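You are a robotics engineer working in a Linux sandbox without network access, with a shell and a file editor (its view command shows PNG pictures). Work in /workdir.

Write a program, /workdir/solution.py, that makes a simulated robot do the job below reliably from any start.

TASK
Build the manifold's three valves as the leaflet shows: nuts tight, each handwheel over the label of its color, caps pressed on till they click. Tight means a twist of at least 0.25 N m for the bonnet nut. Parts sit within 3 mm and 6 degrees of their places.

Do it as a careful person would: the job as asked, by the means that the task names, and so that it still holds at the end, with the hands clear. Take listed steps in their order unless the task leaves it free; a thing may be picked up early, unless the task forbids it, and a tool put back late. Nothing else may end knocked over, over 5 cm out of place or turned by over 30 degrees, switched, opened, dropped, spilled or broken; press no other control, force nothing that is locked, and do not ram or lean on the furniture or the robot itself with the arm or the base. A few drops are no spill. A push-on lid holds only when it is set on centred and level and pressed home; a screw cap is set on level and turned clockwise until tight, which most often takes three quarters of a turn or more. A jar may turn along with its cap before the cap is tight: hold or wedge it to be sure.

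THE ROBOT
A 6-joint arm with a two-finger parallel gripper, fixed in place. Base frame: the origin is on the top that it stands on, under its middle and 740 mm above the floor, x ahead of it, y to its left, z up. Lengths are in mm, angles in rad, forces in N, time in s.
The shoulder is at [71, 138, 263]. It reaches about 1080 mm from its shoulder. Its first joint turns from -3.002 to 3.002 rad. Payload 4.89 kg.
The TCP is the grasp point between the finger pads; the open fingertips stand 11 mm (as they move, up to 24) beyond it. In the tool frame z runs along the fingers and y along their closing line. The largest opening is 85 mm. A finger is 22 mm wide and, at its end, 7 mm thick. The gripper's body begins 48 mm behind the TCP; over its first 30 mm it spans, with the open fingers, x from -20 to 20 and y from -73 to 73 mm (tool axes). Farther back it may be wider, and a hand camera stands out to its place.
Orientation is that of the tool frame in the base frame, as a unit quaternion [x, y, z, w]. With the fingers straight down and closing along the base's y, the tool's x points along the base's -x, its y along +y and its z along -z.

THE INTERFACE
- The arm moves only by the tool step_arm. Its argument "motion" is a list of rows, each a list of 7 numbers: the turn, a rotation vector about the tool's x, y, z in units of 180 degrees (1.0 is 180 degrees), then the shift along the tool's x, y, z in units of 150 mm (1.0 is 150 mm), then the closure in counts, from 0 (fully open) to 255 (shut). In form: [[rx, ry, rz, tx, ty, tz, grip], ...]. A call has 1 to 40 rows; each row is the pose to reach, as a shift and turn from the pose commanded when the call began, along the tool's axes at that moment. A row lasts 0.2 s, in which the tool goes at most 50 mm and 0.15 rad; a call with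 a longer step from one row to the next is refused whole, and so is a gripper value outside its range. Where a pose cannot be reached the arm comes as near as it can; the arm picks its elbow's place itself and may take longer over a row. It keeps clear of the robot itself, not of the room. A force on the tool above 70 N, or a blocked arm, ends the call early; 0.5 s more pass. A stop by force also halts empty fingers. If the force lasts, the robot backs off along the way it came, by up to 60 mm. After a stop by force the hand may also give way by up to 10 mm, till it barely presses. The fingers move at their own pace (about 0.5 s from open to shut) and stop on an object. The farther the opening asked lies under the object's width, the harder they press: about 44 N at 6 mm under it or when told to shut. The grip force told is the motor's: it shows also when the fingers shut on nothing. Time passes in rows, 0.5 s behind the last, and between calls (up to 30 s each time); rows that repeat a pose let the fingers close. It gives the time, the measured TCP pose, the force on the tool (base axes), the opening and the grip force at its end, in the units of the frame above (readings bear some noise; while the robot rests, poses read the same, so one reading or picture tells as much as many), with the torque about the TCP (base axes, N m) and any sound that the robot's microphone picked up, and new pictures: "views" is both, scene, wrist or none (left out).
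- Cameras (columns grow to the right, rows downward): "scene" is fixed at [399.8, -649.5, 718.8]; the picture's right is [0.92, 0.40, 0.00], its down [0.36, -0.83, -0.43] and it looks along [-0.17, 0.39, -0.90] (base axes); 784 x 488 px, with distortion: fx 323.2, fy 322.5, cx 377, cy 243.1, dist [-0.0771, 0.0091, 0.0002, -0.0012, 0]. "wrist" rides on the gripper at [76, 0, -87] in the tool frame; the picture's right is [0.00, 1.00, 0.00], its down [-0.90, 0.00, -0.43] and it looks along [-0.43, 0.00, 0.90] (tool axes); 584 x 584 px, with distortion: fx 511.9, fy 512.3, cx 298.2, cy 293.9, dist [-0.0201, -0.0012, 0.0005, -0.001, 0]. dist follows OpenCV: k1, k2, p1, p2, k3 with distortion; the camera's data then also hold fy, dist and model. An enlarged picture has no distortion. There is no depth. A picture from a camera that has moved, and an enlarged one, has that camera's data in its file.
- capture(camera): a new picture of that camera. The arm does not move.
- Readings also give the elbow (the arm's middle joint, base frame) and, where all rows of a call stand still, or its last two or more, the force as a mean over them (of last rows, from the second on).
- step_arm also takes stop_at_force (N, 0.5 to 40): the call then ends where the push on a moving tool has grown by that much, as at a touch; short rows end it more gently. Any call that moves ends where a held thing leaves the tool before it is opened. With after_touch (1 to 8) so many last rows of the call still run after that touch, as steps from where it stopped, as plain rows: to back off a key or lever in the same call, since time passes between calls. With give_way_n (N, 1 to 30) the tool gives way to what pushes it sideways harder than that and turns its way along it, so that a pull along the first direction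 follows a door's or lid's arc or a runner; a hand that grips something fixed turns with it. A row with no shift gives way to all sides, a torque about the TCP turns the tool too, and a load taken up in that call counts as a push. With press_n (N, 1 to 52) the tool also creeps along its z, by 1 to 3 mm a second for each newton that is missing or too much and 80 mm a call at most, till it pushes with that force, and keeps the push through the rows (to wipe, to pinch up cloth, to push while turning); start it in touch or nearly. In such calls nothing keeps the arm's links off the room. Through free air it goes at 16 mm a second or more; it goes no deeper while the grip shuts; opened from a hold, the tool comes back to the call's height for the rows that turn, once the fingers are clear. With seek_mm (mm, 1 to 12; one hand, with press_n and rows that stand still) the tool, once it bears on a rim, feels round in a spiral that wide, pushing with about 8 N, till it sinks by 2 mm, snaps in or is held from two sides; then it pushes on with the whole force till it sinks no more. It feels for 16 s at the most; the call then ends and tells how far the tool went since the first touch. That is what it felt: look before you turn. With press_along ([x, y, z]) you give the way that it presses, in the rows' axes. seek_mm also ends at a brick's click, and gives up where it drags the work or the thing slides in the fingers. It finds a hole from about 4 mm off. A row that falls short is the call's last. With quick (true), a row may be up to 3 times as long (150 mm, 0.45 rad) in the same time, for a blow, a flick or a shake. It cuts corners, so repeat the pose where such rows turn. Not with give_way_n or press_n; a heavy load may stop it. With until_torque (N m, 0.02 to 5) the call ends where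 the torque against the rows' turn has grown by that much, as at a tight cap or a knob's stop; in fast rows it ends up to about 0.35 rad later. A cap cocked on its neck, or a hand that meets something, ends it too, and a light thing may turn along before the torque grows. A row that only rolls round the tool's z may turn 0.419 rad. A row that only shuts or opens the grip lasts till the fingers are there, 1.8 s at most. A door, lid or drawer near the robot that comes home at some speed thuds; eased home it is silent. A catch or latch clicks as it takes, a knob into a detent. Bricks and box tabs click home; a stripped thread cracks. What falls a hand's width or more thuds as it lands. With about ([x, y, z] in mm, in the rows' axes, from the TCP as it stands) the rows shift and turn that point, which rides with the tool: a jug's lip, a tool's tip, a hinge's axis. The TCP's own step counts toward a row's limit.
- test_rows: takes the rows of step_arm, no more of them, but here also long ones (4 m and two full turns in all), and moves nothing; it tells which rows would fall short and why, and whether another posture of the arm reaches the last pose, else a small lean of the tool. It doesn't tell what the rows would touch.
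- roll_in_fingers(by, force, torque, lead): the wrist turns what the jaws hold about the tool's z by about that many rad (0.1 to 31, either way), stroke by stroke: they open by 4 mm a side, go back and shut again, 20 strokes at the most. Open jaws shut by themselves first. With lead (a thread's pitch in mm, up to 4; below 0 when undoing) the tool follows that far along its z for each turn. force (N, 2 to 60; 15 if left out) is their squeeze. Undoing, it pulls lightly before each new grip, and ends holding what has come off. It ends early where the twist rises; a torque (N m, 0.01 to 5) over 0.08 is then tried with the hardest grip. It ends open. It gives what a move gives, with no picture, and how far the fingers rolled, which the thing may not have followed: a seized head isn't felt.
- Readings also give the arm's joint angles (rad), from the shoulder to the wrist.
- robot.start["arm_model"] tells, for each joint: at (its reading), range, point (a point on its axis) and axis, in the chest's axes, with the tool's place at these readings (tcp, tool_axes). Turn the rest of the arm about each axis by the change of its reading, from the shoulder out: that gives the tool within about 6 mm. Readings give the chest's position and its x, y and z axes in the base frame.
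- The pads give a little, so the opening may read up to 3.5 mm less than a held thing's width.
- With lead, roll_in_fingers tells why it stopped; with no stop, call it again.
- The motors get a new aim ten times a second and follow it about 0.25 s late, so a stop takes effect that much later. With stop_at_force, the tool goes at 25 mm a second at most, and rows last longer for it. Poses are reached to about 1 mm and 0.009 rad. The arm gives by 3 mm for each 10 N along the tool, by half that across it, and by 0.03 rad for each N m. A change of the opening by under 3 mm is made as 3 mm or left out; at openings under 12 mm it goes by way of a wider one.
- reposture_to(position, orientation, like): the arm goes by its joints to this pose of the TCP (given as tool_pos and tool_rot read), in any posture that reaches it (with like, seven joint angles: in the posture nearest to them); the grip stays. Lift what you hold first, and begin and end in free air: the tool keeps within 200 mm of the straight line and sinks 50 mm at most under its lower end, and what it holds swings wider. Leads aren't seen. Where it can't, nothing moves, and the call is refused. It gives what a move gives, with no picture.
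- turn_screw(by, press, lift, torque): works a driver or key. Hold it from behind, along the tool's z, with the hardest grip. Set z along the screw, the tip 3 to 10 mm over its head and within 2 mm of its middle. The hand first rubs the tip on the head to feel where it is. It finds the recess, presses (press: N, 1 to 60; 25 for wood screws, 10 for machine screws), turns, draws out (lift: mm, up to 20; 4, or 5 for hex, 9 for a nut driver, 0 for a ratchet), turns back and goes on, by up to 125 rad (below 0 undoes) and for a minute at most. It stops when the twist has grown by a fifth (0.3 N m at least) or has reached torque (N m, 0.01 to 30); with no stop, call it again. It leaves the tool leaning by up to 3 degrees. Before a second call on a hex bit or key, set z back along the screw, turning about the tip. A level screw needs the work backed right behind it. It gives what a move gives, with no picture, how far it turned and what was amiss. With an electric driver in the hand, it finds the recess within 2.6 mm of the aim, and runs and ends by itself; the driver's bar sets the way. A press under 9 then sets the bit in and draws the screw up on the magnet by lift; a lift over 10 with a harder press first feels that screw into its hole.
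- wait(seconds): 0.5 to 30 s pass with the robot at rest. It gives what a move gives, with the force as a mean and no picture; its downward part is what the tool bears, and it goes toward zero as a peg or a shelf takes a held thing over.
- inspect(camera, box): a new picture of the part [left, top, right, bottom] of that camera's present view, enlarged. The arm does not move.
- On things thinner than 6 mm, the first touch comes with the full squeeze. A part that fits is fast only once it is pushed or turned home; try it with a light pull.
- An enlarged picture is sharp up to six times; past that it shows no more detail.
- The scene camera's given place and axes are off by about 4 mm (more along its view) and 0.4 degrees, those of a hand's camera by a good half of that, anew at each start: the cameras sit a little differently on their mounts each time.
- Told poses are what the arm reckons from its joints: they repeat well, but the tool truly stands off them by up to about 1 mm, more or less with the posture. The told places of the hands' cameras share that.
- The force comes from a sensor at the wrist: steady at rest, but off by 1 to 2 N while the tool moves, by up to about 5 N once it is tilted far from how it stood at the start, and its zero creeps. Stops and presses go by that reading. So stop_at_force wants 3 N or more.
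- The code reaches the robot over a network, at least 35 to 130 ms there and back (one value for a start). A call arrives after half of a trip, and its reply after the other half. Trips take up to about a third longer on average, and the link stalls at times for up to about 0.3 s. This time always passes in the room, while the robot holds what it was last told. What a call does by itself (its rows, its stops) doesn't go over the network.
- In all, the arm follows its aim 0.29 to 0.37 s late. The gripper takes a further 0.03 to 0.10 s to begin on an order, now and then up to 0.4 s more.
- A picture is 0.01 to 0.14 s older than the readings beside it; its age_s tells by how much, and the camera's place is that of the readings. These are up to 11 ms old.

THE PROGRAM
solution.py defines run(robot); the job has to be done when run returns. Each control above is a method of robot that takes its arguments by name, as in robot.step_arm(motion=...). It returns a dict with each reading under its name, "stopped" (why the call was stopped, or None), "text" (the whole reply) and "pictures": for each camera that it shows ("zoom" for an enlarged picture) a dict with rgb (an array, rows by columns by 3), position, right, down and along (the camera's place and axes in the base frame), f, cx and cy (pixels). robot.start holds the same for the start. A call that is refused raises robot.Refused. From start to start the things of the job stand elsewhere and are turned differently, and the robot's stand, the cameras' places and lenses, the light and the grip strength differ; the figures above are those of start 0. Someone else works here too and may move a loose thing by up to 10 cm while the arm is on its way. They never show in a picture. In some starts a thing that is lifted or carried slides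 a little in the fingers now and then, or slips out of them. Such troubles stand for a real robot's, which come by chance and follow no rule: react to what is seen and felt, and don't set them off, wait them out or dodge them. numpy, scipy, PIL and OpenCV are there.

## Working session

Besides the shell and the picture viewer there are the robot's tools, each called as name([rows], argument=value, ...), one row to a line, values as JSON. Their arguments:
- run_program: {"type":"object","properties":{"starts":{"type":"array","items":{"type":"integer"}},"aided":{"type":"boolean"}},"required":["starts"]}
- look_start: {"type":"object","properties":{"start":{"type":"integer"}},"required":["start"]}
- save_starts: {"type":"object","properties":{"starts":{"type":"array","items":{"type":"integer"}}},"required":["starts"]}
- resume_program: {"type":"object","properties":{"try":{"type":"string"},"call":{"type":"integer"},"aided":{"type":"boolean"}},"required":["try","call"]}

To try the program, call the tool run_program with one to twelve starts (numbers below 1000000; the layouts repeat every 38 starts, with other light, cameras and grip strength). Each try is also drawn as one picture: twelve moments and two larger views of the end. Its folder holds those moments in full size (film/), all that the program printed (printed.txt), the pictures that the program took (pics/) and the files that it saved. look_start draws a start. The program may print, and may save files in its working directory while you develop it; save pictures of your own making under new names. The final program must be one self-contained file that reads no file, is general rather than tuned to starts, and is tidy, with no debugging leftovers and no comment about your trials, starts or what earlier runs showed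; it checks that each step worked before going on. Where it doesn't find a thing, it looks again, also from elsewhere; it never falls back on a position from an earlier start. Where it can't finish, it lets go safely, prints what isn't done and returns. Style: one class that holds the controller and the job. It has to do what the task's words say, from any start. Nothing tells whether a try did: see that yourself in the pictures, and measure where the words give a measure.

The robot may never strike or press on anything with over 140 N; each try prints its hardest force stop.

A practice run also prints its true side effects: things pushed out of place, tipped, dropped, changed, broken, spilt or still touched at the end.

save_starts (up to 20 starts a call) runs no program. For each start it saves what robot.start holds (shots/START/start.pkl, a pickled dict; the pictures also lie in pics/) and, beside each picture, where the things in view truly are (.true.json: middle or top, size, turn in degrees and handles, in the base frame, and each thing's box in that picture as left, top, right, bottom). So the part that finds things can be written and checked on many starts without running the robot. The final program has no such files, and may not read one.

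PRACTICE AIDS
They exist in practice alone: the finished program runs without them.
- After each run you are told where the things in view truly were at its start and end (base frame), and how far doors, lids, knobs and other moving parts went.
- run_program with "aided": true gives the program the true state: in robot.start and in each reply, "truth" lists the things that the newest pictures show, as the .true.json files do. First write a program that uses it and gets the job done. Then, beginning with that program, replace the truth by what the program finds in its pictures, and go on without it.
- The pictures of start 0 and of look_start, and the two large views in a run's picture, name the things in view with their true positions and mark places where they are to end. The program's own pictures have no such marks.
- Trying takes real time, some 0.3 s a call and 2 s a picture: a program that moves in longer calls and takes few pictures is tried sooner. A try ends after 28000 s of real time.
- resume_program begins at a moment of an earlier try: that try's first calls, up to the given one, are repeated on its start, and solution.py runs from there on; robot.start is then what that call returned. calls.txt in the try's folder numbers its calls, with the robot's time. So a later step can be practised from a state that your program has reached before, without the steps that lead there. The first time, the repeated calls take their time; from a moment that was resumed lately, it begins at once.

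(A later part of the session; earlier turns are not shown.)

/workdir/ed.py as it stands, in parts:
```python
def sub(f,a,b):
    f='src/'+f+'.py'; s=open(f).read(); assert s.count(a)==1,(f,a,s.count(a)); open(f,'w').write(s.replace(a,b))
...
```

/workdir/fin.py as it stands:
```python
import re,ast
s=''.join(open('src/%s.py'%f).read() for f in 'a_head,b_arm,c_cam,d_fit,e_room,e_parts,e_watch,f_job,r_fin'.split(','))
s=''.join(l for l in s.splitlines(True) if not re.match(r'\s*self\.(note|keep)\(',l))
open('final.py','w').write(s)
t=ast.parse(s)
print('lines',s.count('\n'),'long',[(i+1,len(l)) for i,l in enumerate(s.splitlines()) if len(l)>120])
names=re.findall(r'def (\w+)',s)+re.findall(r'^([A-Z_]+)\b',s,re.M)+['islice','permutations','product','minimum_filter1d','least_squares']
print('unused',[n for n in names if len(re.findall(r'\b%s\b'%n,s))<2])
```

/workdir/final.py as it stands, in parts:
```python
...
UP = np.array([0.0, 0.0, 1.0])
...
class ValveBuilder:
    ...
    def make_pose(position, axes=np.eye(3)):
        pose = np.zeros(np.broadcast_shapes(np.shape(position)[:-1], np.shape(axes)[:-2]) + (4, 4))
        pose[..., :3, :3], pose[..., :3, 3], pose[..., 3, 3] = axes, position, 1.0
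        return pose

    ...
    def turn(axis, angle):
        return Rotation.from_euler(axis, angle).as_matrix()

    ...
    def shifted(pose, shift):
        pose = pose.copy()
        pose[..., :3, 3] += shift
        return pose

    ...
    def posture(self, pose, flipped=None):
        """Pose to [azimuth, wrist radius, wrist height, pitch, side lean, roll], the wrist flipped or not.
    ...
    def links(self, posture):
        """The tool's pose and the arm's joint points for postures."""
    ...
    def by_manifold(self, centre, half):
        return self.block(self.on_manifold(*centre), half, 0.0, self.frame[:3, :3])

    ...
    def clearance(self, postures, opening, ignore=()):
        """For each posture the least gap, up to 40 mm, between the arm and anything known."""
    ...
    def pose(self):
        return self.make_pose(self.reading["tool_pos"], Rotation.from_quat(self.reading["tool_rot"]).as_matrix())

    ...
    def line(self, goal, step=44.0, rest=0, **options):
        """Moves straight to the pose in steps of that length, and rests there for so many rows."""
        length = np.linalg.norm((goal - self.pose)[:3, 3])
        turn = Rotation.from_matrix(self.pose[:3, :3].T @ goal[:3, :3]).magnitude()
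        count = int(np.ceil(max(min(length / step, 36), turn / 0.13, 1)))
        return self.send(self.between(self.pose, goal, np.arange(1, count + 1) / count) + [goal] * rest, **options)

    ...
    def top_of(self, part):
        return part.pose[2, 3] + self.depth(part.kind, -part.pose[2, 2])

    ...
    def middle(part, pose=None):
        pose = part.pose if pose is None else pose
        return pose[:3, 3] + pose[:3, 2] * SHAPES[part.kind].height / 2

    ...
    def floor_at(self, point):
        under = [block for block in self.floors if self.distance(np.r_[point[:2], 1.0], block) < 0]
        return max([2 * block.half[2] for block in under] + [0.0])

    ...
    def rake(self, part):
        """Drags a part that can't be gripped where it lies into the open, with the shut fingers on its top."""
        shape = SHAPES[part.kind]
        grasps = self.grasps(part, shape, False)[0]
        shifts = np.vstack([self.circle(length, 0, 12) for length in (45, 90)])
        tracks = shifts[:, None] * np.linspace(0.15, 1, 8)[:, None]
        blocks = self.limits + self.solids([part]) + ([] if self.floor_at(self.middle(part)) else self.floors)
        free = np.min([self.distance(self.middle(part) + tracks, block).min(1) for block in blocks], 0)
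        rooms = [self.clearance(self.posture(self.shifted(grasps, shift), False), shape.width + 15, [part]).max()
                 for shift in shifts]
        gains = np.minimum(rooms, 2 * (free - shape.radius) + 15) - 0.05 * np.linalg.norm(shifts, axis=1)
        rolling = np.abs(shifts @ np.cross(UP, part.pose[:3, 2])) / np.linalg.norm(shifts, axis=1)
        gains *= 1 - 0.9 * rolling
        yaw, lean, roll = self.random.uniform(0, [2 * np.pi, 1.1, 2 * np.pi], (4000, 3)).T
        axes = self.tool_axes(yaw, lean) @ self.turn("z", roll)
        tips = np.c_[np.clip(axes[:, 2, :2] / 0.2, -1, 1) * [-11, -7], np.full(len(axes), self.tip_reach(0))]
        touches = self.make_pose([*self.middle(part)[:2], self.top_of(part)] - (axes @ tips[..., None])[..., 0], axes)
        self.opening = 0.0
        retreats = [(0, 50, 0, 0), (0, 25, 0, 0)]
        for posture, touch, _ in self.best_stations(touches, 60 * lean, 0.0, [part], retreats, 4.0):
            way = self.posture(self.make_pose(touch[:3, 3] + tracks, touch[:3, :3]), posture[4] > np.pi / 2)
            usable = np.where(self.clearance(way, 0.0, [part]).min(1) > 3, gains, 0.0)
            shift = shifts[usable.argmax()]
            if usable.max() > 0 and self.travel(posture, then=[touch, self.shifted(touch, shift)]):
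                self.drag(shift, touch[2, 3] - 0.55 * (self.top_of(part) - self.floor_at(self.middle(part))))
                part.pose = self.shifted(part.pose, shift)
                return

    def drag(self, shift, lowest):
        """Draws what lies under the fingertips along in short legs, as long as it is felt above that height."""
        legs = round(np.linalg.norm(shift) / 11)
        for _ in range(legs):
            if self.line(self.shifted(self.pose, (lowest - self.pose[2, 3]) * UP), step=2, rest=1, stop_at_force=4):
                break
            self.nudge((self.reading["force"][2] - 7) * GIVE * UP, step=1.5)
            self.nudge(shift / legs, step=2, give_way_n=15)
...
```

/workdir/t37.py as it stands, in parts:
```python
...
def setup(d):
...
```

```bash
cd /workdir; cat src/b_arm.py
```

```text
    # ------------------------------------------------------------------ arm model

    def measure_arm(self, model, chest):
        """Takes the lengths of the arm's links from the robot's description of its joints."""
        base, _, _, elbow, wrist1, wrist2, wrist3 = np.array(model["point"]) + chest
        across, roll_axis = np.array(model["axis"][1]), np.array(model["axis"][6])
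        wrist3 = wrist3 + roll_axis * ((wrist2 - wrist3) @ roll_axis)
        self.base = base
        self.upper_arm = np.linalg.norm(np.cross(elbow - base, across))
        self.forearm = np.linalg.norm(np.cross(wrist1 - elbow, across))
        self.side_offset = (wrist2 - base) @ across
        self.wrist_link = np.linalg.norm(wrist3 - wrist2)
        self.hand_length = np.linalg.norm(np.array(model["tcp"]) + chest - wrist3)
        self.longest = self.upper_arm + self.forearm - 8.0

    @staticmethod
    def arm_plane(azimuth):
        cos, sin, zero = np.cos(azimuth), np.sin(azimuth), np.zeros_like(azimuth)
        return np.stack([cos, sin, zero], -1), np.stack([-sin, cos, zero], -1)

    def posture(self, pose, flipped=None):
        """Pose to [azimuth, wrist radius, wrist height, pitch, side lean, roll], the wrist flipped or not.

        Straight lines in these numbers stay within reach and within the joints' ranges.
        """
        flipped = self.flipped if flipped is None else flipped
        x, z = pose[..., :3, 0], pose[..., :3, 2]
        wrist = pose[..., :3, 3] - self.hand_length * z - self.base
        radius = np.maximum(np.hypot(wrist[..., 0], wrist[..., 1]), self.side_offset)
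        azimuth = np.arctan2(wrist[..., 1], wrist[..., 0]) - np.arcsin(self.side_offset / radius)
        out, across = self.arm_plane(azimuth)
        pitch = np.arctan2((z * out).sum(-1), -z[..., 2]) - np.pi * flipped
        link = np.cos(pitch)[..., None] * out + np.sin(pitch)[..., None] * UP
        wrist = wrist - self.wrist_link * link
        roll = np.arctan2(-(np.cross(link, x) * z).sum(-1), -(link * x).sum(-1))
        lean = np.arcsin(np.clip((z * across).sum(-1), -1, 1))
        return np.stack([azimuth, (wrist * out).sum(-1), wrist[..., 2], pitch,
                         np.where(flipped, np.pi - lean, lean), roll], -1)

    def links(self, posture):
        """The tool's pose and the arm's joint points for postures."""
        _, radius, height, pitch, lean, roll = np.moveaxis(posture[..., None], -2, 0)
        out, across = self.arm_plane(posture[..., 0])
        link = np.cos(pitch) * out + np.sin(pitch) * UP
        z = np.cos(lean) * (np.sin(pitch) * out - np.cos(pitch) * UP) + np.sin(lean) * across
        x = -np.cos(roll) * link - np.sin(roll) * np.cross(z, link)
        wrist1 = self.base + radius * out + height * UP
        wrist2 = wrist1 + self.side_offset * across
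        tcp = wrist2 + self.wrist_link * link + self.hand_length * z
        span = np.maximum(np.hypot(radius, height), 1.0)
        rise = np.arctan2(height, radius) + np.arccos(np.clip(
            (self.upper_arm ** 2 + span ** 2 - self.forearm ** 2) / (2 * self.upper_arm * span), -1, 1))
        elbow = self.base + self.upper_arm * (np.cos(rise) * out + np.sin(rise) * UP)
        pose = self.make_pose(tcp, np.stack([x, np.cross(z, x), z], -1))
        droop = np.arctan2((elbow - wrist1)[..., 2], ((wrist1 - elbow) * out).sum(-1))
        return Record(pose=pose, elbow=elbow, wrist1=wrist1, wrist2=wrist2, link=link, across=across,
                      bend=np.pi / 2 + droop + pitch[..., 0])

    def in_reach(self, posture, arm):
        """Whether the postures lie within the joints' ranges and away from where the wrist locks."""
        azimuth, radius, height, _, lean, roll = np.moveaxis(posture, -1, 0)
        span = np.hypot(radius, height)
        return ((span < self.longest) & (span > 135) & (radius > 40) & (np.abs(azimuth) < 2.9)
                & (arm.bend > -1.08) & (arm.bend < 4.68) & (np.abs(roll) < 2.97)
                & (np.abs(np.pi / 2 - lean) < 2.85) & ((np.abs(np.pi / 2 - lean) > 0.3) | (height > 100)))

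    @staticmethod
    def tip_reach(opening):
        return float(np.interp(opening, *TIP_REACH))

    def hand_spheres(self, opening, ignore=()):
        """The hand as spheres [x, y, z, radius] in the tool frame; the first twelve are the fingertips."""
        tip, half = self.tip_reach(opening), opening / 2
        sides = (-1, 1)
        spheres = [(x, s * (half + 3.5), tip - z, 4.5) for s in sides for x in (-7, 0, 7) for z in (4.5, 12)]
        spheres += [(x, s * (half + 8), tip - z, 8) for s in sides for x in (-4, 4) for z in (24, 36)]
        spheres += [(x, s * (half + 17), tip - 52, 15) for s in sides for x in (-6, 6)]
        spheres += [(0, s * (opening / 8 + 44), -66, 21) for s in sides]
        spheres += [(0, 0, -z, 42) for z in (92, 120, 150, 180, 210, 242, 270)]
        spheres += [(85, 0, -102, 28), (52, 0, -125, 16), (-36, 0, -108, 21)]
        if self.held is not None and not any(self.held is other for other in ignore):
            shape = SHAPES[self.held.kind]
            rim = self.circle(shape.radius - 8, 4.0, 8)
            spheres += [(*point, 8) for point in self.apply(self.held.in_hand, rim)]
        return np.array(spheres, float)

    @staticmethod
    def circle(radius, height, count):
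        angle = np.linspace(0, 2 * np.pi, count, endpoint=False)
        return np.stack([radius * np.cos(angle), radius * np.sin(angle), np.full(count, height)], -1)

    def block(self, centre, half, rounding=0.0, axes=np.eye(3)):
        """An obstacle: a box whose upright edges are grown by a rounding."""
        return Record(pose=self.make_pose(centre, axes), half=np.array(half, float), rounding=rounding)

    def column(self, foot, radius, height):
        return self.block([foot[0], foot[1], height / 2], [0, 0, height / 2], radius)

    def by_manifold(self, centre, half):
        return self.block(self.on_manifold(*centre), half, 0.0, self.frame[:3, :3])

    @staticmethod
    def distance(points, block):
        local = np.abs((points - block.pose[:3, 3]) @ block.pose[:3, :3]) - block.half
        flat = np.linalg.norm(np.maximum(local[..., :2], 0), axis=-1)
        flat += np.minimum(local[..., :2].max(-1), 0) - block.rounding
        both = np.stack([flat, local[..., 2]], -1)
        return np.linalg.norm(np.maximum(both, 0), axis=-1) + np.minimum(both.max(-1), 0)

    def obstacles(self, ignore=()):
        return self.floors + self.limits + self.solids(ignore)

    def solids(self, ignore=()):
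        """What stands up from the bench and may hide a part."""
        plate, stand = self.block([10, -42, 88], [138, 170, 14]), self.column([0, 0], 100, 80)
        blocks = [plate, stand, self.column(self.base, 72, 335), self.mast, self.column(MAST, 40, 115)] + self.furniture
        if self.frame is not None:
            blocks.append(self.by_manifold((5, 0, 32), (168, 22, 32)))
            blocks += [self.by_manifold((x, 22, 28), (10, 22, 28)) for x in NECKS]
        for valve in self.valves:
            if not any(valve is other for other in ignore):
                blocks += [self.column(valve.neck, radius, top) for radius, top in valve.outline]
        for part in self.parts:
            if part is not self.held and not any(part is other for other in ignore):
                blocks += self.outline(part)
        return blocks

    def outline(self, part):
        shape = SHAPES[part.kind]
        return [self.block(self.middle(part), [0, 0, shape.height / 2], shape.radius, part.pose[:3, :3])]

    def gap_to_mast(self, arm):
        """Seen from above: how far the arm's links stay from the mast on the robot's plate."""
        upper, fore = (arm.elbow - self.base) / self.upper_arm, (arm.wrist1 - arm.elbow) / self.forearm
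        housing = arm.elbow + 40 * arm.across + 17.4 * upper - 14.5 * fore
        limbs = [(self.base + 138 * arm.across, arm.elbow + 138 * arm.across, 55),
                 (housing, housing + 120 * arm.across, 102), (arm.elbow + 61 * fore, arm.elbow + 81 * fore, 76),
                 (arm.elbow, arm.wrist1, 54), (arm.wrist1 - 53 * fore, arm.wrist1 - 30 * fore, 86),
                 (arm.wrist1, arm.wrist2, 80), (arm.wrist2, arm.wrist2 + 100 * arm.link, 72)]
        gaps = []
        for a, b, radius in limbs:
            limb, mast = (b - a)[..., :2], MAST - a[..., :2]
            part = np.clip((limb * mast).sum(-1) / ((limb * limb).sum(-1) + 1e-9), 0, 1)
            gaps.append(np.linalg.norm(mast - part[..., None] * limb, axis=-1) - radius)
        return np.min(gaps, 0)

    def clearance(self, postures, opening, ignore=()):
        """For each posture the least gap, up to 40 mm, between the arm and anything known."""
        flat = postures.reshape(-1, 6)
        arm, hand = self.links(flat), self.hand_spheres(opening, ignore)
        hand_points = hand[:, :3] @ np.swapaxes(arm.pose[:, :3, :3], 1, 2) + arm.pose[:, None, :3, 3]
        arm_points = [arm.wrist1 + (arm.elbow - arm.wrist1) * part for part in (0.0, 0.15, 0.3, 0.5)]
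        arm_points += [arm.wrist1 + offset * arm.across for offset in (-25, 45, 90)]
        arm_points += [arm.wrist2 + offset * arm.link for offset in (-30, 0, 30, 60)]
        points = np.concatenate([hand_points, np.stack(arm_points, 1)], 1)
        radii = np.r_[hand[:, 3], np.full(len(arm_points), 45.0)]
        lowest = points[..., 2] - radii
        gap = np.minimum(lowest[:, radii > 10].min(1), 40.0)
        gap = np.where(self.in_reach(flat, arm), np.minimum(gap, 2 * self.gap_to_mast(arm)), -1000.0)
        for part in (0.0, 0.12, 0.25, 0.4, 0.6):
            centre = self.base + (arm.elbow - self.base) * part + 140 * arm.across
            gaps = np.linalg.norm(points - centre[:, None], axis=-1) - radii - (68 if part == 0 else 52)
            gap = np.minimum(gap, gaps.min(1))
        for block in self.obstacles(ignore):
            extent = np.abs(block.pose[:3, :3]) @ (block.half + [block.rounding, block.rounding, 0]) + 40
            live = np.flatnonzero(gap > -25)
            near = (np.abs(points[live] - block.pose[:3, 3]) < extent + radii[:, None]).all(-1)
            which, sphere = np.nonzero(near[:, :len(hand)] if block is self.mast else near)
            np.minimum.at(gap, live[which], self.distance(points[live[which], sphere], block) - radii[sphere])
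        return gap.reshape(postures.shape[:-1])

    # ------------------------------------------------------------------ motion

    @property
    def pose(self):
        return self.make_pose(self.reading["tool_pos"], Rotation.from_quat(self.reading["tool_rot"]).as_matrix())

    @property
    def flipped(self):
        return self.reading["joint angles"][5] < 0

    def rows(self, poses):
        """The rows of step_arm for these poses, with the present opening."""
        local = np.linalg.inv(self.pose) @ np.array(poses)
        turns = Rotation.from_matrix(local[:, :3, :3]).as_rotvec() / np.pi
        for before, turn in zip(turns, turns[1:]):
            if np.linalg.norm(turn - before) > 1.0:
                turn -= 2 * turn / np.linalg.norm(turn)
        closure = np.full((len(local), 1), np.clip(255 * (1 - self.opening / 85), 0, 255))
        return np.hstack([turns, local[:, :3, 3] / 150, closure]).tolist()

    def send(self, poses, **options):
        """Moves through the poses; says whether the move ran to its end."""
        self.reading = self.robot.step_arm(motion=self.rows(poses), **options)
        self.heard += "".join(line for line in self.reading["text"].splitlines() if line.startswith("heard"))
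        return not self.reading["stopped"] and "out of reach" not in self.reading["text"]

    def between(self, start, goal, shares):
        shares = np.reshape(shares, (-1, 1))
        turn = Rotation.from_matrix(start[:3, :3].T @ goal[:3, :3]).as_rotvec()
        return list(self.make_pose(start[:3, 3] + shares * (goal - start)[:3, 3],
                                   start[:3, :3] @ Rotation.from_rotvec(shares * turn).as_matrix()))

    def line(self, goal, step=44.0, rest=0, **options):
        """Moves straight to the pose in steps of that length, and rests there for so many rows."""
        length = np.linalg.norm((goal - self.pose)[:3, 3])
        turn = Rotation.from_matrix(self.pose[:3, :3].T @ goal[:3, :3]).magnitude()
        count = int(np.ceil(max(min(length / step, 36), turn / 0.13, 1)))
        return self.send(self.between(self.pose, goal, np.arange(1, count + 1) / count) + [goal] * rest, **options)

    def nudge(self, shift, **options):
        return self.line(self.shifted(self.pose, shift), **options)

    def withdraw(self, goal):
        """Leaves whatever the hand is at in a straight line, gently at first."""
        for _ in range(3):
            length = np.linalg.norm((goal - self.pose)[:3, 3])
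            steps = np.r_[1.5, 3, 6, 11, 18, np.arange(26, length, 12)]
            if length < 3 or self.send(self.between(self.pose, goal, np.r_[steps[steps < length] / length, 1])):
                return

    def jaws(self, opening, rest=0):
        self.opening = float(np.clip(opening, 0, 85))
        self.line(self.pose, rest=rest)

    def sample(self, corners, spacing):
        """Postures along straight legs, so close that no step is longer than that part of a row."""
        path = []
        for a, b in zip(corners, corners[1:]):
            poses = self.links(np.linspace(a, b, 21)).pose
            moves = np.linalg.inv(poses[:-1]) @ poses[1:]
            shift = max(np.linalg.norm(moves[:, :3, 3], axis=1).max(), np.abs((b - a) * METRIC).max() / 20) / 44
            turn = Rotation.from_matrix(moves[:, :3, :3]).magnitude().max() / 0.13
            count = int(np.ceil(20 * max(shift, turn) / spacing - 0.01))
            path += list(np.linspace(a, b, count + 1)[1:])
        return np.array(path or [corners[-1]])

    def room_check(self, ends, margin):
        """A test of postures on a way between two ends: clear by the margin, and over the loose parts."""
        end_gaps, end_tcps = self.clearance(ends, self.opening), self.links(ends).pose[:, :3, 3]
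        hand = self.hand_spheres(self.opening)
        tallest = max([self.top_of(part) for part in self.parts if part is not self.held] + [25.0])
        cruise = tallest + 10 + (hand[:, 2] + hand[:, 3]).max()

        def check(postures):
            away = np.linalg.norm((postures[..., None, :] - ends) * METRIC, axis=-1)
            need = np.minimum(margin, (np.clip(end_gaps, -20, None) - 2 + 0.05 * away).min(-1))
            tcp = self.links(postures).pose[..., None, :3, 3]
            aside = np.linalg.norm((tcp - end_tcps)[..., :2], axis=-1)
            floor = np.minimum(cruise, (end_tcps[:, 2] - 8 + 0.3 * aside).min(-1))
            return (self.clearance(postures, self.opening) > need) & (tcp[..., 0, 2] > floor)

        return check

    def raised(self, posture, height, pull_in):
        """The posture with the tool at least that high and the wrist drawn in by up to that much."""
        posture = posture.copy()
        posture[2] += max(0.0, height - self.links(posture).pose[2, 3])
        posture[1] = min(max(posture[1] - pull_in, min(posture[1], 330.0), 220.0 * (height > 0)),
                         np.sqrt(max((self.longest - 1) ** 2 - posture[2] ** 2, 0.0)))
        return posture

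    def routes(self, a, b):
        """Yields free ways between two postures: up, across and down if that will do, else by a search."""
        ends = np.array([a, b])
        check = self.room_check(ends, 25)
        for height, pull_in in product((0, 130, 190, 250, 330, 400), (0, 120)):
            corners = [a, self.raised(a, height, pull_in), self.raised(b, height, pull_in), b]
            if check(self.sample(corners, 0.3)).all():
                yield corners
        for margin in (16, 6):
            check = self.room_check(ends, margin)
            corners = self.search(ends, check)
            if corners:
                yield self.straightened(corners, check)

    def search(self, ends, check):
        """Grows a tree of free postures from each end until the two meet."""
        trees = [Record(nodes=end[None], parents=[None]) for end in ends]
        spread = np.array([0.5, 250, 250, 0.8, 0.8, 0.7])
        for turn in range(160):
            tree, other = trees[turn % 2], trees[1 - turn % 2]
            aims = self.random.integers(len(other.nodes), size=10)
            near = tree.nodes[self.random.integers(len(tree.nodes), size=25)]
            targets = np.vstack([other.nodes[aims], near + self.random.normal(size=near.shape) * 90 / METRIC,
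                                 self.random.uniform(ends.min(0) - spread, ends.max(0) + spread, (15, 6))])
            distances = np.linalg.norm((targets[:, None] - tree.nodes) * METRIC, axis=-1)
            origins, lengths = distances.argmin(1), distances.min(1) + 1e-6
            part = np.minimum(np.arange(1, 13) * 11 / lengths[:, None], 1.0)[..., None]
            tried = tree.nodes[origins, None] * (1 - part) + targets[:, None] * part
            steps = check(tried).cumprod(1).sum(1)
            for index, aim in enumerate(aims):
                if steps[index] and part[index, steps[index] - 1] == 1.0:
                    way = self.branch(tree, origins[index])[::-1] + self.branch(other, aim)
                    return way[::-1] if turn % 2 else way
            grown = np.flatnonzero(steps)
            tree.nodes = np.vstack([tree.nodes, tried[grown, steps[grown] - 1]])
            tree.parents += list(origins[grown])
        return None

    @staticmethod
    def branch(tree, index):
        way = []
        while index is not None:
            way.append(tree.nodes[index])
            index = tree.parents[index]
        return way

    def straightened(self, corners, check):
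        way, index = [corners[0]], 0
        while index < len(corners) - 1:
            index = next((ahead for ahead in range(len(corners) - 1, index + 1, -1)
                          if check(self.sample([corners[index], corners[ahead]], 0.2)).all()), index + 1)
            way.append(corners[index])
        return way

    @staticmethod
    def depth(kind, upright):
        """How far a part reaches below its foot when its axis has this upward component."""
        radius, height = SHAPES[kind].profile.T
        upright = np.asarray(upright)[..., None]
        return (radius * np.sqrt(np.clip(1 - upright ** 2, 0, 1)) - height * upright).max(-1)

    def top_of(self, part):
        return part.pose[2, 3] + self.depth(part.kind, -part.pose[2, 2])

    @staticmethod
    def middle(part, pose=None):
        pose = part.pose if pose is None else pose
        return pose[:3, 3] + pose[:3, 2] * SHAPES[part.kind].height / 2

    def would_reach(self, corners, then):
        """Asks the robot whether it can follow the way and then reach the further poses."""
        for spacing in (1.0, 1.5, 2.0, 3.0, 4.5, 7.0):
            poses = list(self.links(self.sample(corners, spacing)).pose) + list(then)
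            if len(poses) <= 40:
                try:
                    return "would fall short" not in self.robot.test_rows(motion=self.rows(poses))
                except self.robot.Refused:
                    return False
        return False

    def follow(self, corners, **options):
        """Moves along the way, slowly and guarded where room is short; says whether it got to the end."""
        path = self.sample(corners, 0.2)
        gaps = minimum_filter1d(self.clearance(path, self.opening), 11)
        ticks = np.cumsum(np.ceil(4 / np.clip(gaps / 32, 0.2, 1)).astype(int))
        keep = np.diff(ticks // 20, prepend=0) > 0
        keep[-1] = True
        poses, gaps = list(self.links(path[keep]).pose), gaps[keep]
        for first in range(0, len(poses), 18):
            chunk, guard = poses[first:first + 18], {"stop_at_force": 14} if gaps[first:first + 18].min() < 10 else {}
            if first + 18 >= len(poses):
                return self.send(chunk + chunk[-1:], **guard, **options)
            if not self.send(chunk, **guard):
                return False

    def travel(self, goal, then=(), **options):
        """Goes to a posture from which the poses in `then` can be reached; says whether it did."""
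        for corners in islice(self.routes(self.posture(self.pose), goal), 3):
            if self.would_reach(corners, then):
                return self.follow(corners, **options)
        return False
```

```bash
cd /workdir; cat > /tmp/p.py <<'EOF'
from ed import *
sub('f_job','''                self.drag(shift, touch[2, 3] - 0.55 * (self.top_of(part) - self.floor_at(self.middle(part))))
                part.pose = self.shifted(part.pose, shift)
                return

    def drag(self, shift, lowest):
        """Draws what lies under the fingertips along in short legs, as long as it is felt above that height."""
        legs = round(np.linalg.norm(shift) / 11)
        for _ in range(legs):
            if self.line(self.shifted(self.pose, (lowest - self.pose[2, 3]) * UP), step=2, rest=1, stop_at_force=4):
                break
''','''                self.drag(part, touch, shift)
                part.pose = self.shifted(part.pose, shift)
                return

    def drag(self, part, touch, shift):
        """Draws the part along in short legs, as long as it is felt where the fingers can meet nothing else."""
        legs = round(np.linalg.norm(shift) / 11)
        sinks = np.linspace(0, 0.55 * (self.top_of(part) - self.floor_at(self.middle(part))), 12)
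        for leg in range(legs):
            lowered = self.make_pose(touch[:3, 3] + shift * leg / legs - sinks[:, None] * UP, touch[:3, :3])
            lowest = lowered[(self.clearance(self.posture(lowered), 0.0, [part])[1:] > 1.5).cumprod().sum(), 2, 3]
            if self.line(self.shifted(self.pose, (lowest - self.pose[2, 3]) * UP), step=2, rest=1, stop_at_force=4):
                break
''')
EOF
PYTHONPATH=. python3 /tmp/p.py; cat src/r_stress.py; sh lg.sh 051_start13 222 232 150; grep -h "^# rake" runs/05[01]_*/log.txt | wc -l
```

```text
class Dev(ValveBuilder):
    def note(s,*a): s.robot.note(*a)
    def keep(s,tag,shot,part,pose,prior):
        with open('keep.pkl','ab') as o: _pickle.dump(dict(i=s.robot._i,tag=tag,kind=part.kind,colour=part.colour,pose=pose,prior=prior,cam=shot.pose,tool=shot.tool,lens=shot.lens,opening=shot.opening,wood=s.wood['wrist']),o)
class Stress(Dev):
    def prepare(s):
        super().prepare()
        rng=np.random.default_rng(int(abs(s.robot.start['tool_pos'][0])*10))
        for kind in ('cartridge','nut','cover','wheel','cap','cap'):
            c=[p for p in s.parts if p.kind==kind and p.pose[2,2]>0.9]
            if not c: continue
            s.pick(c[rng.integers(len(c))])
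            if s.held is None: continue
            for _ in range(40):
                pose=s.make_pose(s.on_manifold(rng.uniform(-220,220),rng.uniform(-150,10),rng.uniform(130,180)),s.tool_axes(rng.uniform(0,6.28),rng.uniform(0,1.0)))
                po=s.posture(pose,False)
                if s.clearance(po[None],60)[0]>20 and s.travel(po): break
            s.jaws(70); s.note('STRESS drop',kind,s.pose[:3,3]); s.look_after_drop()
        s.note('STRESSED',*[p.kind+str(round(p.pose[2,2])) for p in s.parts]); print('--')
def run(robot):
    Stress(Guard(robot,1800,12000)).run()
222 {12} 363.3 [367.5,-639.5,102.8] [-0.1,0.6,-0.7] [-0.11,-0.01,-0.01] 0.0 35.7 
223 {34,saf: 4} 370.5 [366.8,-640.4,43.5] [-0.6,0.4,-0.7] [-0.06,-0.08,0.02] 0.0 35.1 stopped in row 33: the force on the tool changed by as much as w
224 {3} 371.8 [367.3,-640.1,43.3] [-1.1,1.3,5.4] [-0.01,-0.03,0.0] 0.0 34.7 
225 {6,give_way_n: 15} 373.7 [377.1,-645.3,39.6] [-0.5,0.6,-0.7] [-0.12,-0.07,0.01] 0.0 35.3 
226 {2,saf: 4} 374.7 [376.9,-645.6,38.9] [-0.2,0.7,-0.2] [-0.11,-0.02,0.01] 0.0 35.6 
227 {7} 376.8 [377.2,-645.5,66.4] [-0.5,0.5,-1.2] [-0.1,-0.07,-0.02] 0.0 35.4 
228 test_rows {18}  every row is in reach
229 {19,views: wrist} 381.6 [457.5,-657.2,308.9] [-0.5,0.5,-1.5] [-0.15,-0.04,0.0] 0.0 35.1 
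230 inspect {camera: wrist,box: [472,282,584,393]}  5.12 times; it has an f,cx and cy of its own
# examine nut [283.01,-543.73,15.64] 0.56 [0.11,0.74,0.0,0.3,0.49] [259.33,-527.93,-46.21] 0.48
# examine cartridge [277.74,-579.18,11.59] 0.07 [0.09,0.48,0.0,0.09,0.08] [251.95,-568.57,-19.58] -0.01
# identify nut [283.01,-543.73,15.64] 0.56 [0.11,0.74,0.0,0.3]
231 inspect {camera: wrist,box: [339,233,462,356]}  4.73 times; it has an f,cx and cy of its own
# examine nut [375.19,-634.22,19.2] 0.0 [0.43,0.68,0.0,0.52,0.68] [368.33,-625.67,-24.0] 0.05
# examine cartridge [343.12,-612.42,18.18] -0.24 [0.47,0.99,0.0,0.78,0.81] [343.22,-612.28,17.95] -0.24
# identify cartridge [343.12,-612.42,18.18] -0.24 [0.5,0.99,0.0,0.81]
# pick cartridge [343.12,-612.42,18.18] -0.24
# NOWAY cartridge [343.12,-612.42,18.18]
# rake [-1.27,568.54,65.13,0.13,-0.13,-2.42] [77.94,-45.0,0.0] 11.34
232 test_rows {8}  every row is in reach
25
```

```bash
cd /workdir; cat src/e_parts.py src/e_watch.py
```

```text
    # ------------------------------------------------------------------ what a part looks like

    @staticmethod
    def revolve(shape, radius, height, angle):
        radius = radius + shape.lobes * np.cos(6 * angle) * np.clip(radius - 24, 0, 1)
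        return np.stack(np.broadcast_arrays(radius * np.cos(angle), radius * np.sin(angle), height), -1)

    @staticmethod
    def in_sight(shape, eye, points):
        """Which points of a part are not hidden by the part itself, all in its own frame."""
        solid = cv2.fillPoly(np.zeros((280, 130), np.uint8), [np.int32(np.round(4 * shape.profile + (0, 8)))], 1)
        solid = cv2.erode(solid, np.ones((5, 5)))
        rays = (eye - points) / np.linalg.norm(eye - points, axis=-1, keepdims=True)
        x, y, z = np.moveaxis(points[:, None] + rays[:, None] * np.geomspace(0.8, 50, 48)[:, None], -1, 0)
        radius = np.hypot(x, y)
        radius -= shape.lobes * np.cos(6 * np.arctan2(y, x)) * (radius > 20)
        return ~solid[np.clip(4 * z + 8.5, 0, 279).astype(int), np.clip(4 * radius + 0.5, 0, 129).astype(int)].any(1)

    @staticmethod
    def thinned(weights, count):
        """Indices of an even sample, each as likely as its weight."""
        total = np.cumsum(weights) + 1e-9
        return np.minimum(np.searchsorted(total, (np.arange(count) + 0.5) / count * total[-1]), len(total) - 1)

    def edge_lines(self, shape, eye, shows):
        """A part's sharp rims and outline as the eye sees them: ([point, tangent] each, their length, all points)."""
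        angle = np.linspace(0, 2 * np.pi, 72, endpoint=False)
        along = np.linspace(0.05, 0.95, 10)
        starts, ends = [], []
        for index, (a, b) in enumerate(zip(shape.profile, np.roll(shape.profile, -1, 0))):
            if a[0] > 0 and index not in shape.soft:
                rim, sides = self.revolve(shape, *a, angle), (a - shape.profile[index - 1], b - a)
                outward = eye[0] * np.cos(angle) + eye[1] * np.sin(angle) - a[0]
                facing = [outward * rise - (eye[2] - a[1]) * run for run, rise in sides]
                sharp = (facing[0] * facing[1] < 0) | (index != shape.dome)
                starts.append(rim[sharp])
                ends.append(np.roll(rim, -1, 0)[sharp])
            if b[1] > a[1] and not shape.lobes:
                cosine = (a[0] + (b[0] - a[0]) * (eye[2] - a[1]) / (b[1] - a[1])) / max(np.hypot(*eye[:2]), 1e-6)
                for side in (-1, 1) if abs(cosine) < 1 else ():
                    turned = np.arctan2(eye[1], eye[0]) + side * np.arccos(cosine)
                    starts.append(self.revolve(shape, *(a + (b - a) * (along[:, None] - 0.05)).T, turned))
                    ends.append(self.revolve(shape, *(a + (b - a) * (along[:, None] + 0.05)).T, turned))
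        starts, ends = np.vstack(starts), np.vstack(ends)
        points, steps = (starts + ends) / 2, ends - starts
        lengths = np.linalg.norm(np.cross(steps, eye / np.linalg.norm(eye)), axis=1) * shows(points)
        lines = np.stack([points, steps / np.linalg.norm(steps, axis=1, keepdims=True)], 1)
        return lines[self.thinned(lengths, 160)], lengths.sum(), points

    def face_points(self, kind, eye, up):
        """Points spread over the faces that show the part's own colour; chrome only does where it mirrors the room."""
        shape = SHAPES[kind]
        corners, steps = shape.profile, np.roll(shape.profile, -1, 0) - shape.profile
        count = 900
        which = self.thinned(np.linalg.norm(steps, axis=1) * (corners[:, 0] + steps[:, 0] / 2), count)
        radius, height = (corners[which] + steps[which] * (0.1 + np.arange(count) * 0.7549 % 0.8)[:, None]).T
        angle = np.arange(count) * 2.39996
        points = self.revolve(shape, radius, height, angle)
        out, down = (steps[which] / np.linalg.norm(steps[which], axis=1, keepdims=True)).T[::-1]
        normals = np.c_[out * np.cos(angle), out * np.sin(angle), -down]
        sight = eye / np.linalg.norm(eye)
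        facing = normals @ sight
        weights = facing * (facing > 0.2)
        if kind == "cover":
            weights *= 0.001 + (2 * facing * (normals @ up) - sight @ up > 0.1)
        return points[self.thinned(weights, 120)]

    def part_matcher(self, shot, part, pose, blur):
        """A function that tells how well the picture shows the part at poses near this one.

        It returns the evidence, which grows with every edge that is explained, or with parts=True the shares of its
        edges and of its faces that show, and how far its colour spills over its outline.
        """
        shape, tones = SHAPES[part.kind], self.tones(shot)
        eye = self.apply(np.linalg.inv(pose), shot.pose[:3, 3])

        def shows(points):
            free = self.lookup(shot, self.fingers(shot), self.apply(pose, points)) != 1
            if part is self.held:
                free |= np.abs(self.apply(np.linalg.inv(shot.tool) @ pose, points)[:, 1]) < shot.opening / 2 - 0.3
            return self.in_sight(shape, eye, points) & free

        lines, length, rims = self.edge_lines(shape, eye, shows)
        edges = self.matcher(shot, lines, pose, blur)
        faces = self.face_points(part.kind, eye, pose[2, :3])
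        faces = faces[shows(faces)]
        outward = np.cross(eye, self.circle(1, 0, 24) @ shot.pose[:3, :3].T @ pose[:3, :3])
        outward /= np.linalg.norm(outward, axis=1, keepdims=True)
        halo = rims[(rims @ outward.T).argmax(0)] + 2.5 * outward
        tone = tones[part.colour or ("brass" if part.kind in ("nut", "cartridge") else "grey")]
        white = (faces[:, 2] < 17.9) & (part.kind == "cartridge")

        def shown(image, points, poses):
            placed = points @ np.swapaxes(poses[:, :3, :3], 1, 2) + poses[:, None, :3, 3]
            return np.nan_to_num(self.lookup(shot, image, placed)).sum(-1)

        def score(poses, parts=False):
            face = (shown(tone, faces[~white], poses) + shown(tones["grey"], faces[white], poses)) / max(len(faces), 1)
            edge, spill = edges(poses), shown(tone, halo, poses) / len(halo) * (part is not self.held)
            if parts:
                return edge, face, spill
            doubt = 0.08 * self.off_pads(shot, shape, poses) if part is self.held else 0.4 * spill
            return (edge - 0.3) * length / (10 * shape.radius + 3 * shape.height) + 0.6 * face - doubt

        return score

    def off_pads(self, shot, shape, poses):
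        """For each pose of a held part, how far it lies beyond where the pads could still pinch it."""
        local = np.linalg.inv(shot.tool) @ poses
        x, _, z = np.moveaxis(local[:, :3, 3:] + local[:, :3, 2:3] * np.linspace(2, shape.height - 2, 9), 1, 0)
        beyond = np.hypot(np.clip(np.abs(x) - 11, 0, None), np.clip(z - self.tip_reach(shot.opening), 0, None))
        return np.clip(beyond.min(1) - 6 * shape.lobes, 0, None)

    # ------------------------------------------------------------------ fitting a part to a picture

    def about_middle(self, kind, pose, shifts, turns):
        """The pose shifted, and turned about the part's middle by rotation vectors in the base frame."""
        axes = Rotation.from_rotvec(turns).as_matrix() @ pose[:3, :3]
        half = SHAPES[kind].height / 2
        return self.make_pose(pose[:3, 3] + half * pose[:3, 2] + shifts - half * axes[..., 2], axes)

    def refine(self, shot, part, pose, moves, blurs):
        """Climbs to the best fit; each move is a shift and a turn of about a millimetre's worth in the picture."""
        moves = np.array(moves, float)
        for blur in blurs:
            score, start = self.part_matcher(shot, part, pose, blur), pose

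            def moved(amounts):
                return self.about_middle(part.kind, start, *np.split(amounts @ moves, 2, -1))

            steps = np.full(len(moves), 1.6 * blur)
            pose = moved(self.climb(lambda amounts: score(moved(amounts)), 0 * steps, steps, 4)[0])
        score = self.part_matcher(shot, part, pose, blurs[-1])
        edge, face, spill = np.ravel(score(pose[None], parts=True))
        return Record(pose=pose, evidence=score(pose[None])[0], edge=edge, face=face, spill=spill)

    def free_moves(self, shot, part, pose):
        """The moves of a part that may lie anyhow: across the picture, in depth, and its turns."""
        shape = SHAPES[part.kind]
        sight = pose[:3, 3] - shot.pose[:3, 3]
        depth = sight * min(0.4 / shape.radius, 0.02)
        turns = pose[:3, :3].T[:3 if shape.lobes else 2] / max(shape.radius, shape.height / 2)
        shifts = (*shot.pose[:3, :2].T, depth)
        return [np.r_[shift, 0, 0, 0] for shift in shifts] + [np.r_[0, 0, 0, turn] for turn in turns]

    def best_shifts(self, shot, part, poses, shifts, blur, count):
        """The best few of the poses, each after the best of the shifts."""
        found = []
        for pose in poses:
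            tried = self.shifted(np.tile(pose, (len(shifts), 1, 1)), shifts)
            scores = self.part_matcher(shot, part, pose, blur)(tried)
            found.append((scores.max(), tried[scores.argmax()]))
        return [pose for _, pose in sorted(found, key=lambda item: -item[0])[:count]]

    def spins(self, kind):
        return self.turn("z", np.radians([0, 15, 30, 45] if SHAPES[kind].lobes else [0]))

    def locate(self, shot, part, pixel, floor, tilt):
        """Fits the part near that pixel, lying on that floor at that tilt."""
        shape, lying, fits = SHAPES[part.kind], tilt % 180 != 0, []
        yaws = np.radians(np.arange(0, 360, 15) if lying else [0])
        axes = self.turn("z", yaws)[:, None] @ self.turn("y", np.radians(tilt)) @ self.spins(part.kind)
        axes = axes.reshape(-1, 3, 3)
        height = floor + self.depth(part.kind, axes[0, 2, 2]) + shape.height / 2 * axes[0, 2, 2]
        poses = self.make_pose(self.at_height(shot, pixel, height) - shape.height / 2 * axes[..., 2], axes)
        for pose in self.best_shifts(shot, part, poses, self.grid((14, 14, 0), (15, 15, 1)), 1.4, 4 if lying else 1):
            turns = [UP] * lying + [pose[:3, 2]] * bool(shape.lobes)
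            moves = list(np.eye(6)[:2]) + [np.r_[0, 0, 0, turn / 25] for turn in turns]
            fits.append(self.refine(shot, part, pose, moves, (1.0, 0.5, 0.25)))
        return max(fits, key=lambda fit: fit.evidence)

    @staticmethod
    def convincing(fit, edge=0.0):
        return fit.edge > max(edge, 0.33 + fit.spill / 2) and fit.face > 0.35 and fit.evidence > 0.45

    def freed(self, shot, part, fits):
        """The best two fits, each with what it becomes when the part may lie anyhow."""
        return [(fit, self.refine(shot, part, fit.pose, self.free_moves(shot, part, fit.pose), (1.5, 0.6, 0.25)))
                for fit in sorted(fits, key=lambda fit: -fit.evidence)[:2]]

    def examine(self, shot, part, pixel, floor):
        """Fits the part in a close picture however it lies, leaning on something too."""
        rests, fits = SHAPES[part.kind].rests, []
        for tilts in ([tilt for tilt in rests if tilt % 180 == 0], [tilt for tilt in rests if tilt % 180]):
            if not any(self.convincing(fit, 0.55) for fit in fits):
                fits += [self.locate(shot, part, pixel, floor, tilt) for tilt in tilts]
        rivals = self.freed(shot, part, fits)
        if any(fit.face > 0.6 for fit in fits) and not any(self.convincing(free, 0.5) for _, free in rivals):
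            rivals += self.freed(shot, part, [self.locate(shot, part, pixel, floor, tilt) for tilt in PROPPED])
        fit, free = max(rivals, key=lambda pair: max(pair[0].evidence, pair[1].evidence) + 0.04 * pair[0].pose[2, 2])
        self.note("examine", part.kind, fit.pose[:3, 3], fit.pose[2, 2], np.array([fit.edge, fit.face, fit.spill, fit.evidence, free.evidence]), free.pose[:3, 3], free.pose[2, 2])
        same = free.pose[:3, 2] @ fit.pose[:3, 2] > 0.992 and np.linalg.norm(free.pose[:3, 3] - fit.pose[:3, 3]) < 8
        sunk = self.depth(part.kind, free.pose[2, 2]) - free.pose[2, 3]
        if same:
            return Record(**{**vars(max(fit, free, key=lambda fit: fit.evidence)), "pose": fit.pose})
        if free.evidence < max(fit.evidence + 0.15, 0.62) or -sunk > floor + 40:
            return fit
        sight = free.pose[:3, 3] - shot.pose[:3, 3]
        free.pose = self.shifted(free.pose, sight * max(sunk, 0) / sight[2])
        return free

    def axis_turned(self, old, new):
        """The new pose with the old one's spin about the part's axis."""
        turn = Rotation.align_vectors(new[None, :3, 2], old[None, :3, 2])[0]
        return self.make_pose(new[:3, 3], turn.as_matrix() @ old[:3, :3])

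    def fit_hold(self, shot, part):
        """Two fits of the held part: one nearly as it was gripped, and one slid or swung in the fingers."""
        shape, expected = SHAPES[part.kind], shot.tool @ part.in_hand
        spun = expected @ self.make_pose([0, 0, 0], self.spins(part.kind))
        ahead, across, along = np.c_[shot.tool[:3, :3].T, np.zeros((3, 3))]
        spin = [np.r_[0, 0, 0, expected[:3, 2] / 25]] * bool(shape.lobes)
        fits = []
        for way, amounts in ((along, np.arange(-2, 5)), (ahead, np.arange(-2, 3))):
            pose = self.best_shifts(shot, part, spun, amounts[:, None] * way[:3], 0.7, 1)[0]
            fits.append(self.refine(shot, part, pose, [way, across] + spin, (0.5, 0.25)))
        still = fits[0] if fits[0].evidence > fits[1].evidence + 0.03 else fits[1]
        poses = [self.about_middle(part.kind, pose, 0, swing * across[:3]) for pose in spun
                 for swing in np.radians(np.arange(-100, 101, 10))]
        slide = int(max(16, shape.height / 2))
        shifts = self.grid((14, 0, slide), (15, 1, slide + 1)) @ shot.tool[:3, :3].T
        starts = [still.pose] + self.best_shifts(shot, part, spun, shifts, 1.2, 1)
        fits = []
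        for pose in starts + self.best_shifts(shot, part, poses, shifts, 1.2, 8):
            moves = self.free_moves(shot, part, pose)
            moves = moves[1:3] + moves[5:] + [np.roll(across, 3) / max(shape.radius, 15)]
            pose = self.refine(shot, part, pose, moves, (1.0, 0.5)).pose
            fits.append(self.refine(shot, part, pose, moves + [across], (0.4, 0.25)))
        slid = max(fits, key=lambda fit: fit.evidence + 0.3 * fit.edge
                   - 0.01 * abs((fit.pose - expected)[:3, 3] @ ahead[:3]))
        self.note("hold", part.kind, *[np.r_[(fit.pose - expected)[:3, 3] @ shot.tool[:3, :3], np.degrees(np.arccos(min(1, fit.pose[:3, 2] @ expected[:3, 2]))), fit.edge, fit.evidence] for fit in (still, slid)])
        return still, slid

    # ------------------------------------------------------------------ keeping track of the loose parts

    def floor_at(self, point):
        under = [block for block in self.floors if self.distance(np.r_[point[:2], 1.0], block) < 0]
        return max([2 * block.half[2] for block in under] + [0.0])

    def hides(self, shot, blocks, points):
        """Whether any of the points is outside the picture, or behind the hand or one of the blocks."""
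        return np.any(self.lookup(shot, self.covered(shot, blocks).astype(np.float32), points) != 0)

    def still_there(self, shot, part):
        """False if the picture has a clear view of the part's place and doesn't show it there."""
        body = self.apply(part.pose, self.circle(0.8 * SHAPES[part.kind].radius, 0.7 * SHAPES[part.kind].height, 8))
        ahead = (self.middle(part) - shot.pose[:3, 3]) @ shot.pose[:3, 2] > 50
        if not ahead or self.hides(shot, self.solids([part]), body):
            return True
        return self.part_matcher(shot, part, part.pose, 1.0)(part.pose[None], parts=True)[1][0] > 0.2

    def labelling(self, shot, tone):
        """Where the labels or their white print show in that tone; a solid white patch is something that lies there."""
        mask = self.covered(shot, [self.by_manifold((x, LABEL_Y, LABEL_Z), (42, 14, 0))
                                   for x, valve in zip(NECKS, self.valves) if tone in (valve.colour, "grey")])
        if tone == "grey":
            white = self.ramp(-np.hypot(shot.warm - WHITE[0], shot.cool - WHITE[1]), -0.2, -0.12)
            blur = 3 * shot.lens[0, 0] / np.linalg.norm(self.frame[:3, 3] - shot.pose[:3, 3])
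            mask &= cv2.dilate(cv2.GaussianBlur(white, (0, 0), blur), np.ones((5, 5))) < 0.7
        return mask

    def candidates(self, shot):
        """(tone, point) for each patch of a part's colour that nothing known accounts for, the largest first."""
        known, found = self.covered(shot, self.solids()), []
        for tone, likeness in self.tones(shot).items():
            mask = (cv2.GaussianBlur(likeness, (0, 0), 1.5) > 0.35) & ~known & ~self.labelling(shot, tone)
            mask = cv2.morphologyEx(mask.astype(np.uint8), cv2.MORPH_CLOSE, np.ones((7, 7)))
            count, _, boxes, centres = cv2.connectedComponentsWithStats(mask)
            points = self.at_height(shot, centres[1:], 14.0) if count > 1 else ()
            for (*_, width, height, area), point in zip(boxes[1:], points):
                scale = np.linalg.norm(point - shot.pose[:3, 3]) / shot.lens[0, 0]
                sized = area * scale ** 2 > 80 and 7 < min(width, height) * scale and max(width, height) * scale < 110
                on_bench = (self.in_manifold_frame(point)[1] > -390
                            and all(self.distance(point, block) > 8 for block in self.limits))
                if sized and on_bench and scale < 1.7:
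                    found.append((-area * scale ** 2, tone, point))
        return [(tone, point) for _, tone, point in sorted(found, key=lambda item: item[0])]

    def identify(self, tone, point):
        """The part that a close picture shows at that point, or None."""
        shot, floor = self.close_up(point, 50), self.floor_at(point)
        parts = [Record(kind=kind, colour=tone if tone in COLOURS else None) for kind in TONES[tone]]
        fits = [self.locate(shot, part, self.project(shot, point), floor, 0) for part in parts]
        if not any(self.convincing(fit, 0.55) for fit in fits):
            fits = [self.examine(shot, part, self.project(shot, point), floor) for part in parts]
        part, fit = max(zip(parts, fits), key=lambda pair: pair[1].evidence)
        self.note("identify", part.kind, fit.pose[:3, 3], fit.pose[2, 2], np.array([fit.edge, fit.face, fit.spill, fit.evidence]))
        part.pose, part.evidence = fit.pose, fit.evidence
        return part if self.convincing(fit) else None

    def forget(self, *parts):
        self.parts = [part for part in self.parts if not any(part is other for other in parts)]

    def overlap(self, part, other):
        """Whether two records lie so close that they must stand for one and the same thing."""
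        apart = np.linalg.norm(self.middle(other) - self.middle(part))
        return (apart < 0.7 * (SHAPES[other.kind].radius + SHAPES[part.kind].radius)
                or self.distance(self.middle(other), self.outline(part)[0]) < 0)

    def notice(self, shot):
        """Brings the list of loose parts up to date with the present view."""
        self.forget(*[part for part in self.parts if not self.still_there(shot, part)])
        found = []
        for tone, point in self.candidates(shot)[:14]:
            if any(self.hides(shot, self.outline(part), point) for part in found):
                continue
            part = self.identify(tone, point)
            if part is None:
                continue
            found.append(part)
            twins = [other for other in self.parts if self.overlap(part, other)]
            if twins and (twins[0].kind, twins[0].colour) == (part.kind, part.colour):
                twins[0].pose = self.axis_turned(twins[0].pose, part.pose)
            else:
                self.forget(*twins)
                self.parts.append(part)

    def inspect_bench(self, point, distance=500.0):
        """Looks for loose parts round that point; returns the picture, or None if the arm can't get there."""
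        shot = self.look_at(point, distance)
        if shot is not None:
            self.notice(shot)
        return shot

    def comb_bench(self, enough):
        """Looks the bench over, each time where most is unseen, and then again from nearer, until there is enough."""
        for distance in (500.0, 380.0):
            unseen = self.on_manifold(*np.mgrid[-600:601:30, -360:451:30].reshape(2, -1), 10.0)
            unseen = unseen[np.all([self.distance(unseen, block) > 10 for block in self.limits + self.solids()], 0)]
            for _ in range(25):
                if enough() or not len(unseen):
                    break
                apart = np.linalg.norm(unseen[:, None] - unseen, axis=-1)
                likely = 1 / (200 + np.linalg.norm(unseen - self.last_lost, axis=1))
                target = (np.exp(-(apart / 120) ** 2) @ likely).argmax()
                shot, left = self.inspect_bench(unseen[target], distance), apart[target] > 45
                if shot is not None:
                    blind = cv2.dilate(self.covered(shot, self.solids()).astype(np.float32), np.ones((25, 25)),
                                       borderType=cv2.BORDER_CONSTANT, borderValue=1)
                    far = np.linalg.norm(unseen - shot.pose[:3, 3], axis=1) > 1.5 * distance
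                    left &= far | (self.lookup(shot, blind, unseen) != 0)
                self.note("comb", unseen[target], len(unseen), left.sum())
                unseen = unseen[left]

    def pinpoint(self, part):
        """Checks what is round the part and measures it in a close picture; says whether it is there."""
        self.notice(self.view())
        if not any(part is other for other in self.parts):
            return False
        point = self.middle(part)
        shot = self.close_up(point, SHAPES[part.kind].height / 2 + SHAPES[part.kind].radius + 8)
        fit = self.examine(shot, part, self.project(shot, point), self.floor_at(point))
        if fit.pose[:3, 2] @ part.pose[:3, 2] < -0.9:  # seen end for end now: that has to be clearly the better fit
            former = self.refine(shot, part, part.pose, np.eye(6)[:2], (1.0, 0.5, 0.25))
            if former.evidence > fit.evidence - 0.04 * (1 + len(self.misses_at(part))):
                fit = former
            elif fit.evidence < part.evidence - 0.25 and np.linalg.norm(self.middle(part, fit.pose) - point) < 8:
                return True
        self.keep("hover", shot, part, fit.pose, part.pose)
        if self.convincing(fit):
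            part.pose, part.evidence = self.axis_turned(part.pose, fit.pose), fit.evidence
        return self.convincing(fit)

    def look_for(self, part):
        """Looks afresh at the place where the part was."""
        self.last_lost = np.r_[self.middle(part)[:2], 0.0]
        shot = self.look_at(self.last_lost, 420.0)
        self.forget(part)
        if shot is not None:
            self.notice(shot)

    def look_after_drop(self):
        """Lets a part that has left the fingers come to rest, and looks for it under the hand."""
        part, self.held = self.held, None
        print(f"A {part.kind} fell out of the fingers.")
        part.pose = self.make_pose([*(self.pose @ part.in_hand)[:2, 3], 0.0])
        self.reading = self.robot.wait(seconds=2)
        self.look_for(part)

    def measure_hold(self):
        """Looks how the part sits in the fingers now; says whether it was seen there."""
        part, shape = self.held, SHAPES[self.held.kind]
        middle = self.apply(self.pose @ part.in_hand, [0, 0, shape.height / 2])
        shot = self.close_up(middle, shape.height / 2 + shape.radius + 10)
        expected = shot.tool @ part.in_hand
        still, slid = self.fit_hold(shot, part)
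        small = (np.linalg.norm((still.pose - expected)[:3, 3]) < 1.4 and slid.pose[:3, 2] @ expected[:3, 2] > 0.997
                 and np.linalg.norm((slid.pose - expected)[:3, 3]) < 4.5)
        fit = still if small or slid.evidence < still.evidence + 0.06 or slid.edge < still.edge else slid
        self.note("SLID" if fit is slid else "still")
        self.keep("hold", shot, part, fit.pose, expected)
        if fit.edge > 0.3:
            if fit is slid:
                print(f"A {part.kind} slid in the fingers.")
            part.in_hand = np.linalg.inv(shot.tool) @ self.axis_turned(expected, fit.pose)
        return max(still.edge, slid.edge) > 0.2
```

```bash
cd /workdir; cp -r src src_v15; python3 fin.py && cp final.py solution.py && python3 -c "import solution; print('ok')"; cat > /tmp/t.py <<'EOF'
from t37 import *
b=setup('runs/051_start13')
b.floors=[b.by_manifold((0,0,7),(161,63.5,7))]
class R:
    Refused=Exception
    def step_arm(s,**k):
        print('step',len(k['motion']),np.round(np.array(k['motion'][-1][3:6])*150,1)); r=dict(b.reading); r['stopped']='x' if 'stop_at_force' in k else None; r['text']=''; return r
b.robot=R()
p=Record(kind='cap',colour=None,pose=b.make_pose([318.3,-744.3,9.05],b.turn('y',np.pi/2)))
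b.parts=[p]
po=np.array([-1.16,739.4,14.35,-0.26,-0.82,0.62])
t=b.links(po).pose; t[:3,3]+=t[:3,2]*50
print(t[:3,3])
b.opening=0
b.reading=dict(b.reading,tool_pos=t[:3,3].tolist(),tool_rot=Rotation.from_matrix(t[:3,:3]).as_quat().tolist(),stopped=None)
b.drag(p,t,np.array([22.,0,0]))
EOF
PYTHONPATH=. python3 /tmp/t.py; md5sum solution.py final.py
```

```text
lines 1818 long []
unused ['__init__']
ok
31a409d44490a3fba8e539b6a45bf932  solution.py
31a409d44490a3fba8e539b6a45bf932  final.py
Traceback (most recent call last):
  File "/tmp/t.py", line 1, in <module>
    from t37 import *
  File "/workdir/t37.py", line 1, in <module>
    from off import *
  File "/workdir/off.py", line 3, in <module>
    from lib import load
  File "/workdir/lib.py", line 1, in <module>
    import pickle,json,numpy as np,cv2
ModuleNotFoundError: No module named 'cv2'
```

```bash
cd /workdir; PYTHONPATH=.:$PYTHONPATH python3 /tmp/t.py
```

```text
[ 300.54746102 -751.44908126   58.86877589]
step 2 [-0.  0.  0.]
step 2 [0.6 2.1 1.9]
step 6 [ 0.1  7.4 -8.1]
step 2 [-0.  0.  0.]
step 2 [0.6 2.1 1.9]
step 6 [ 0.1  7.4 -8.1]
step 7 [ -5.6 -20.3 -18.5]
```

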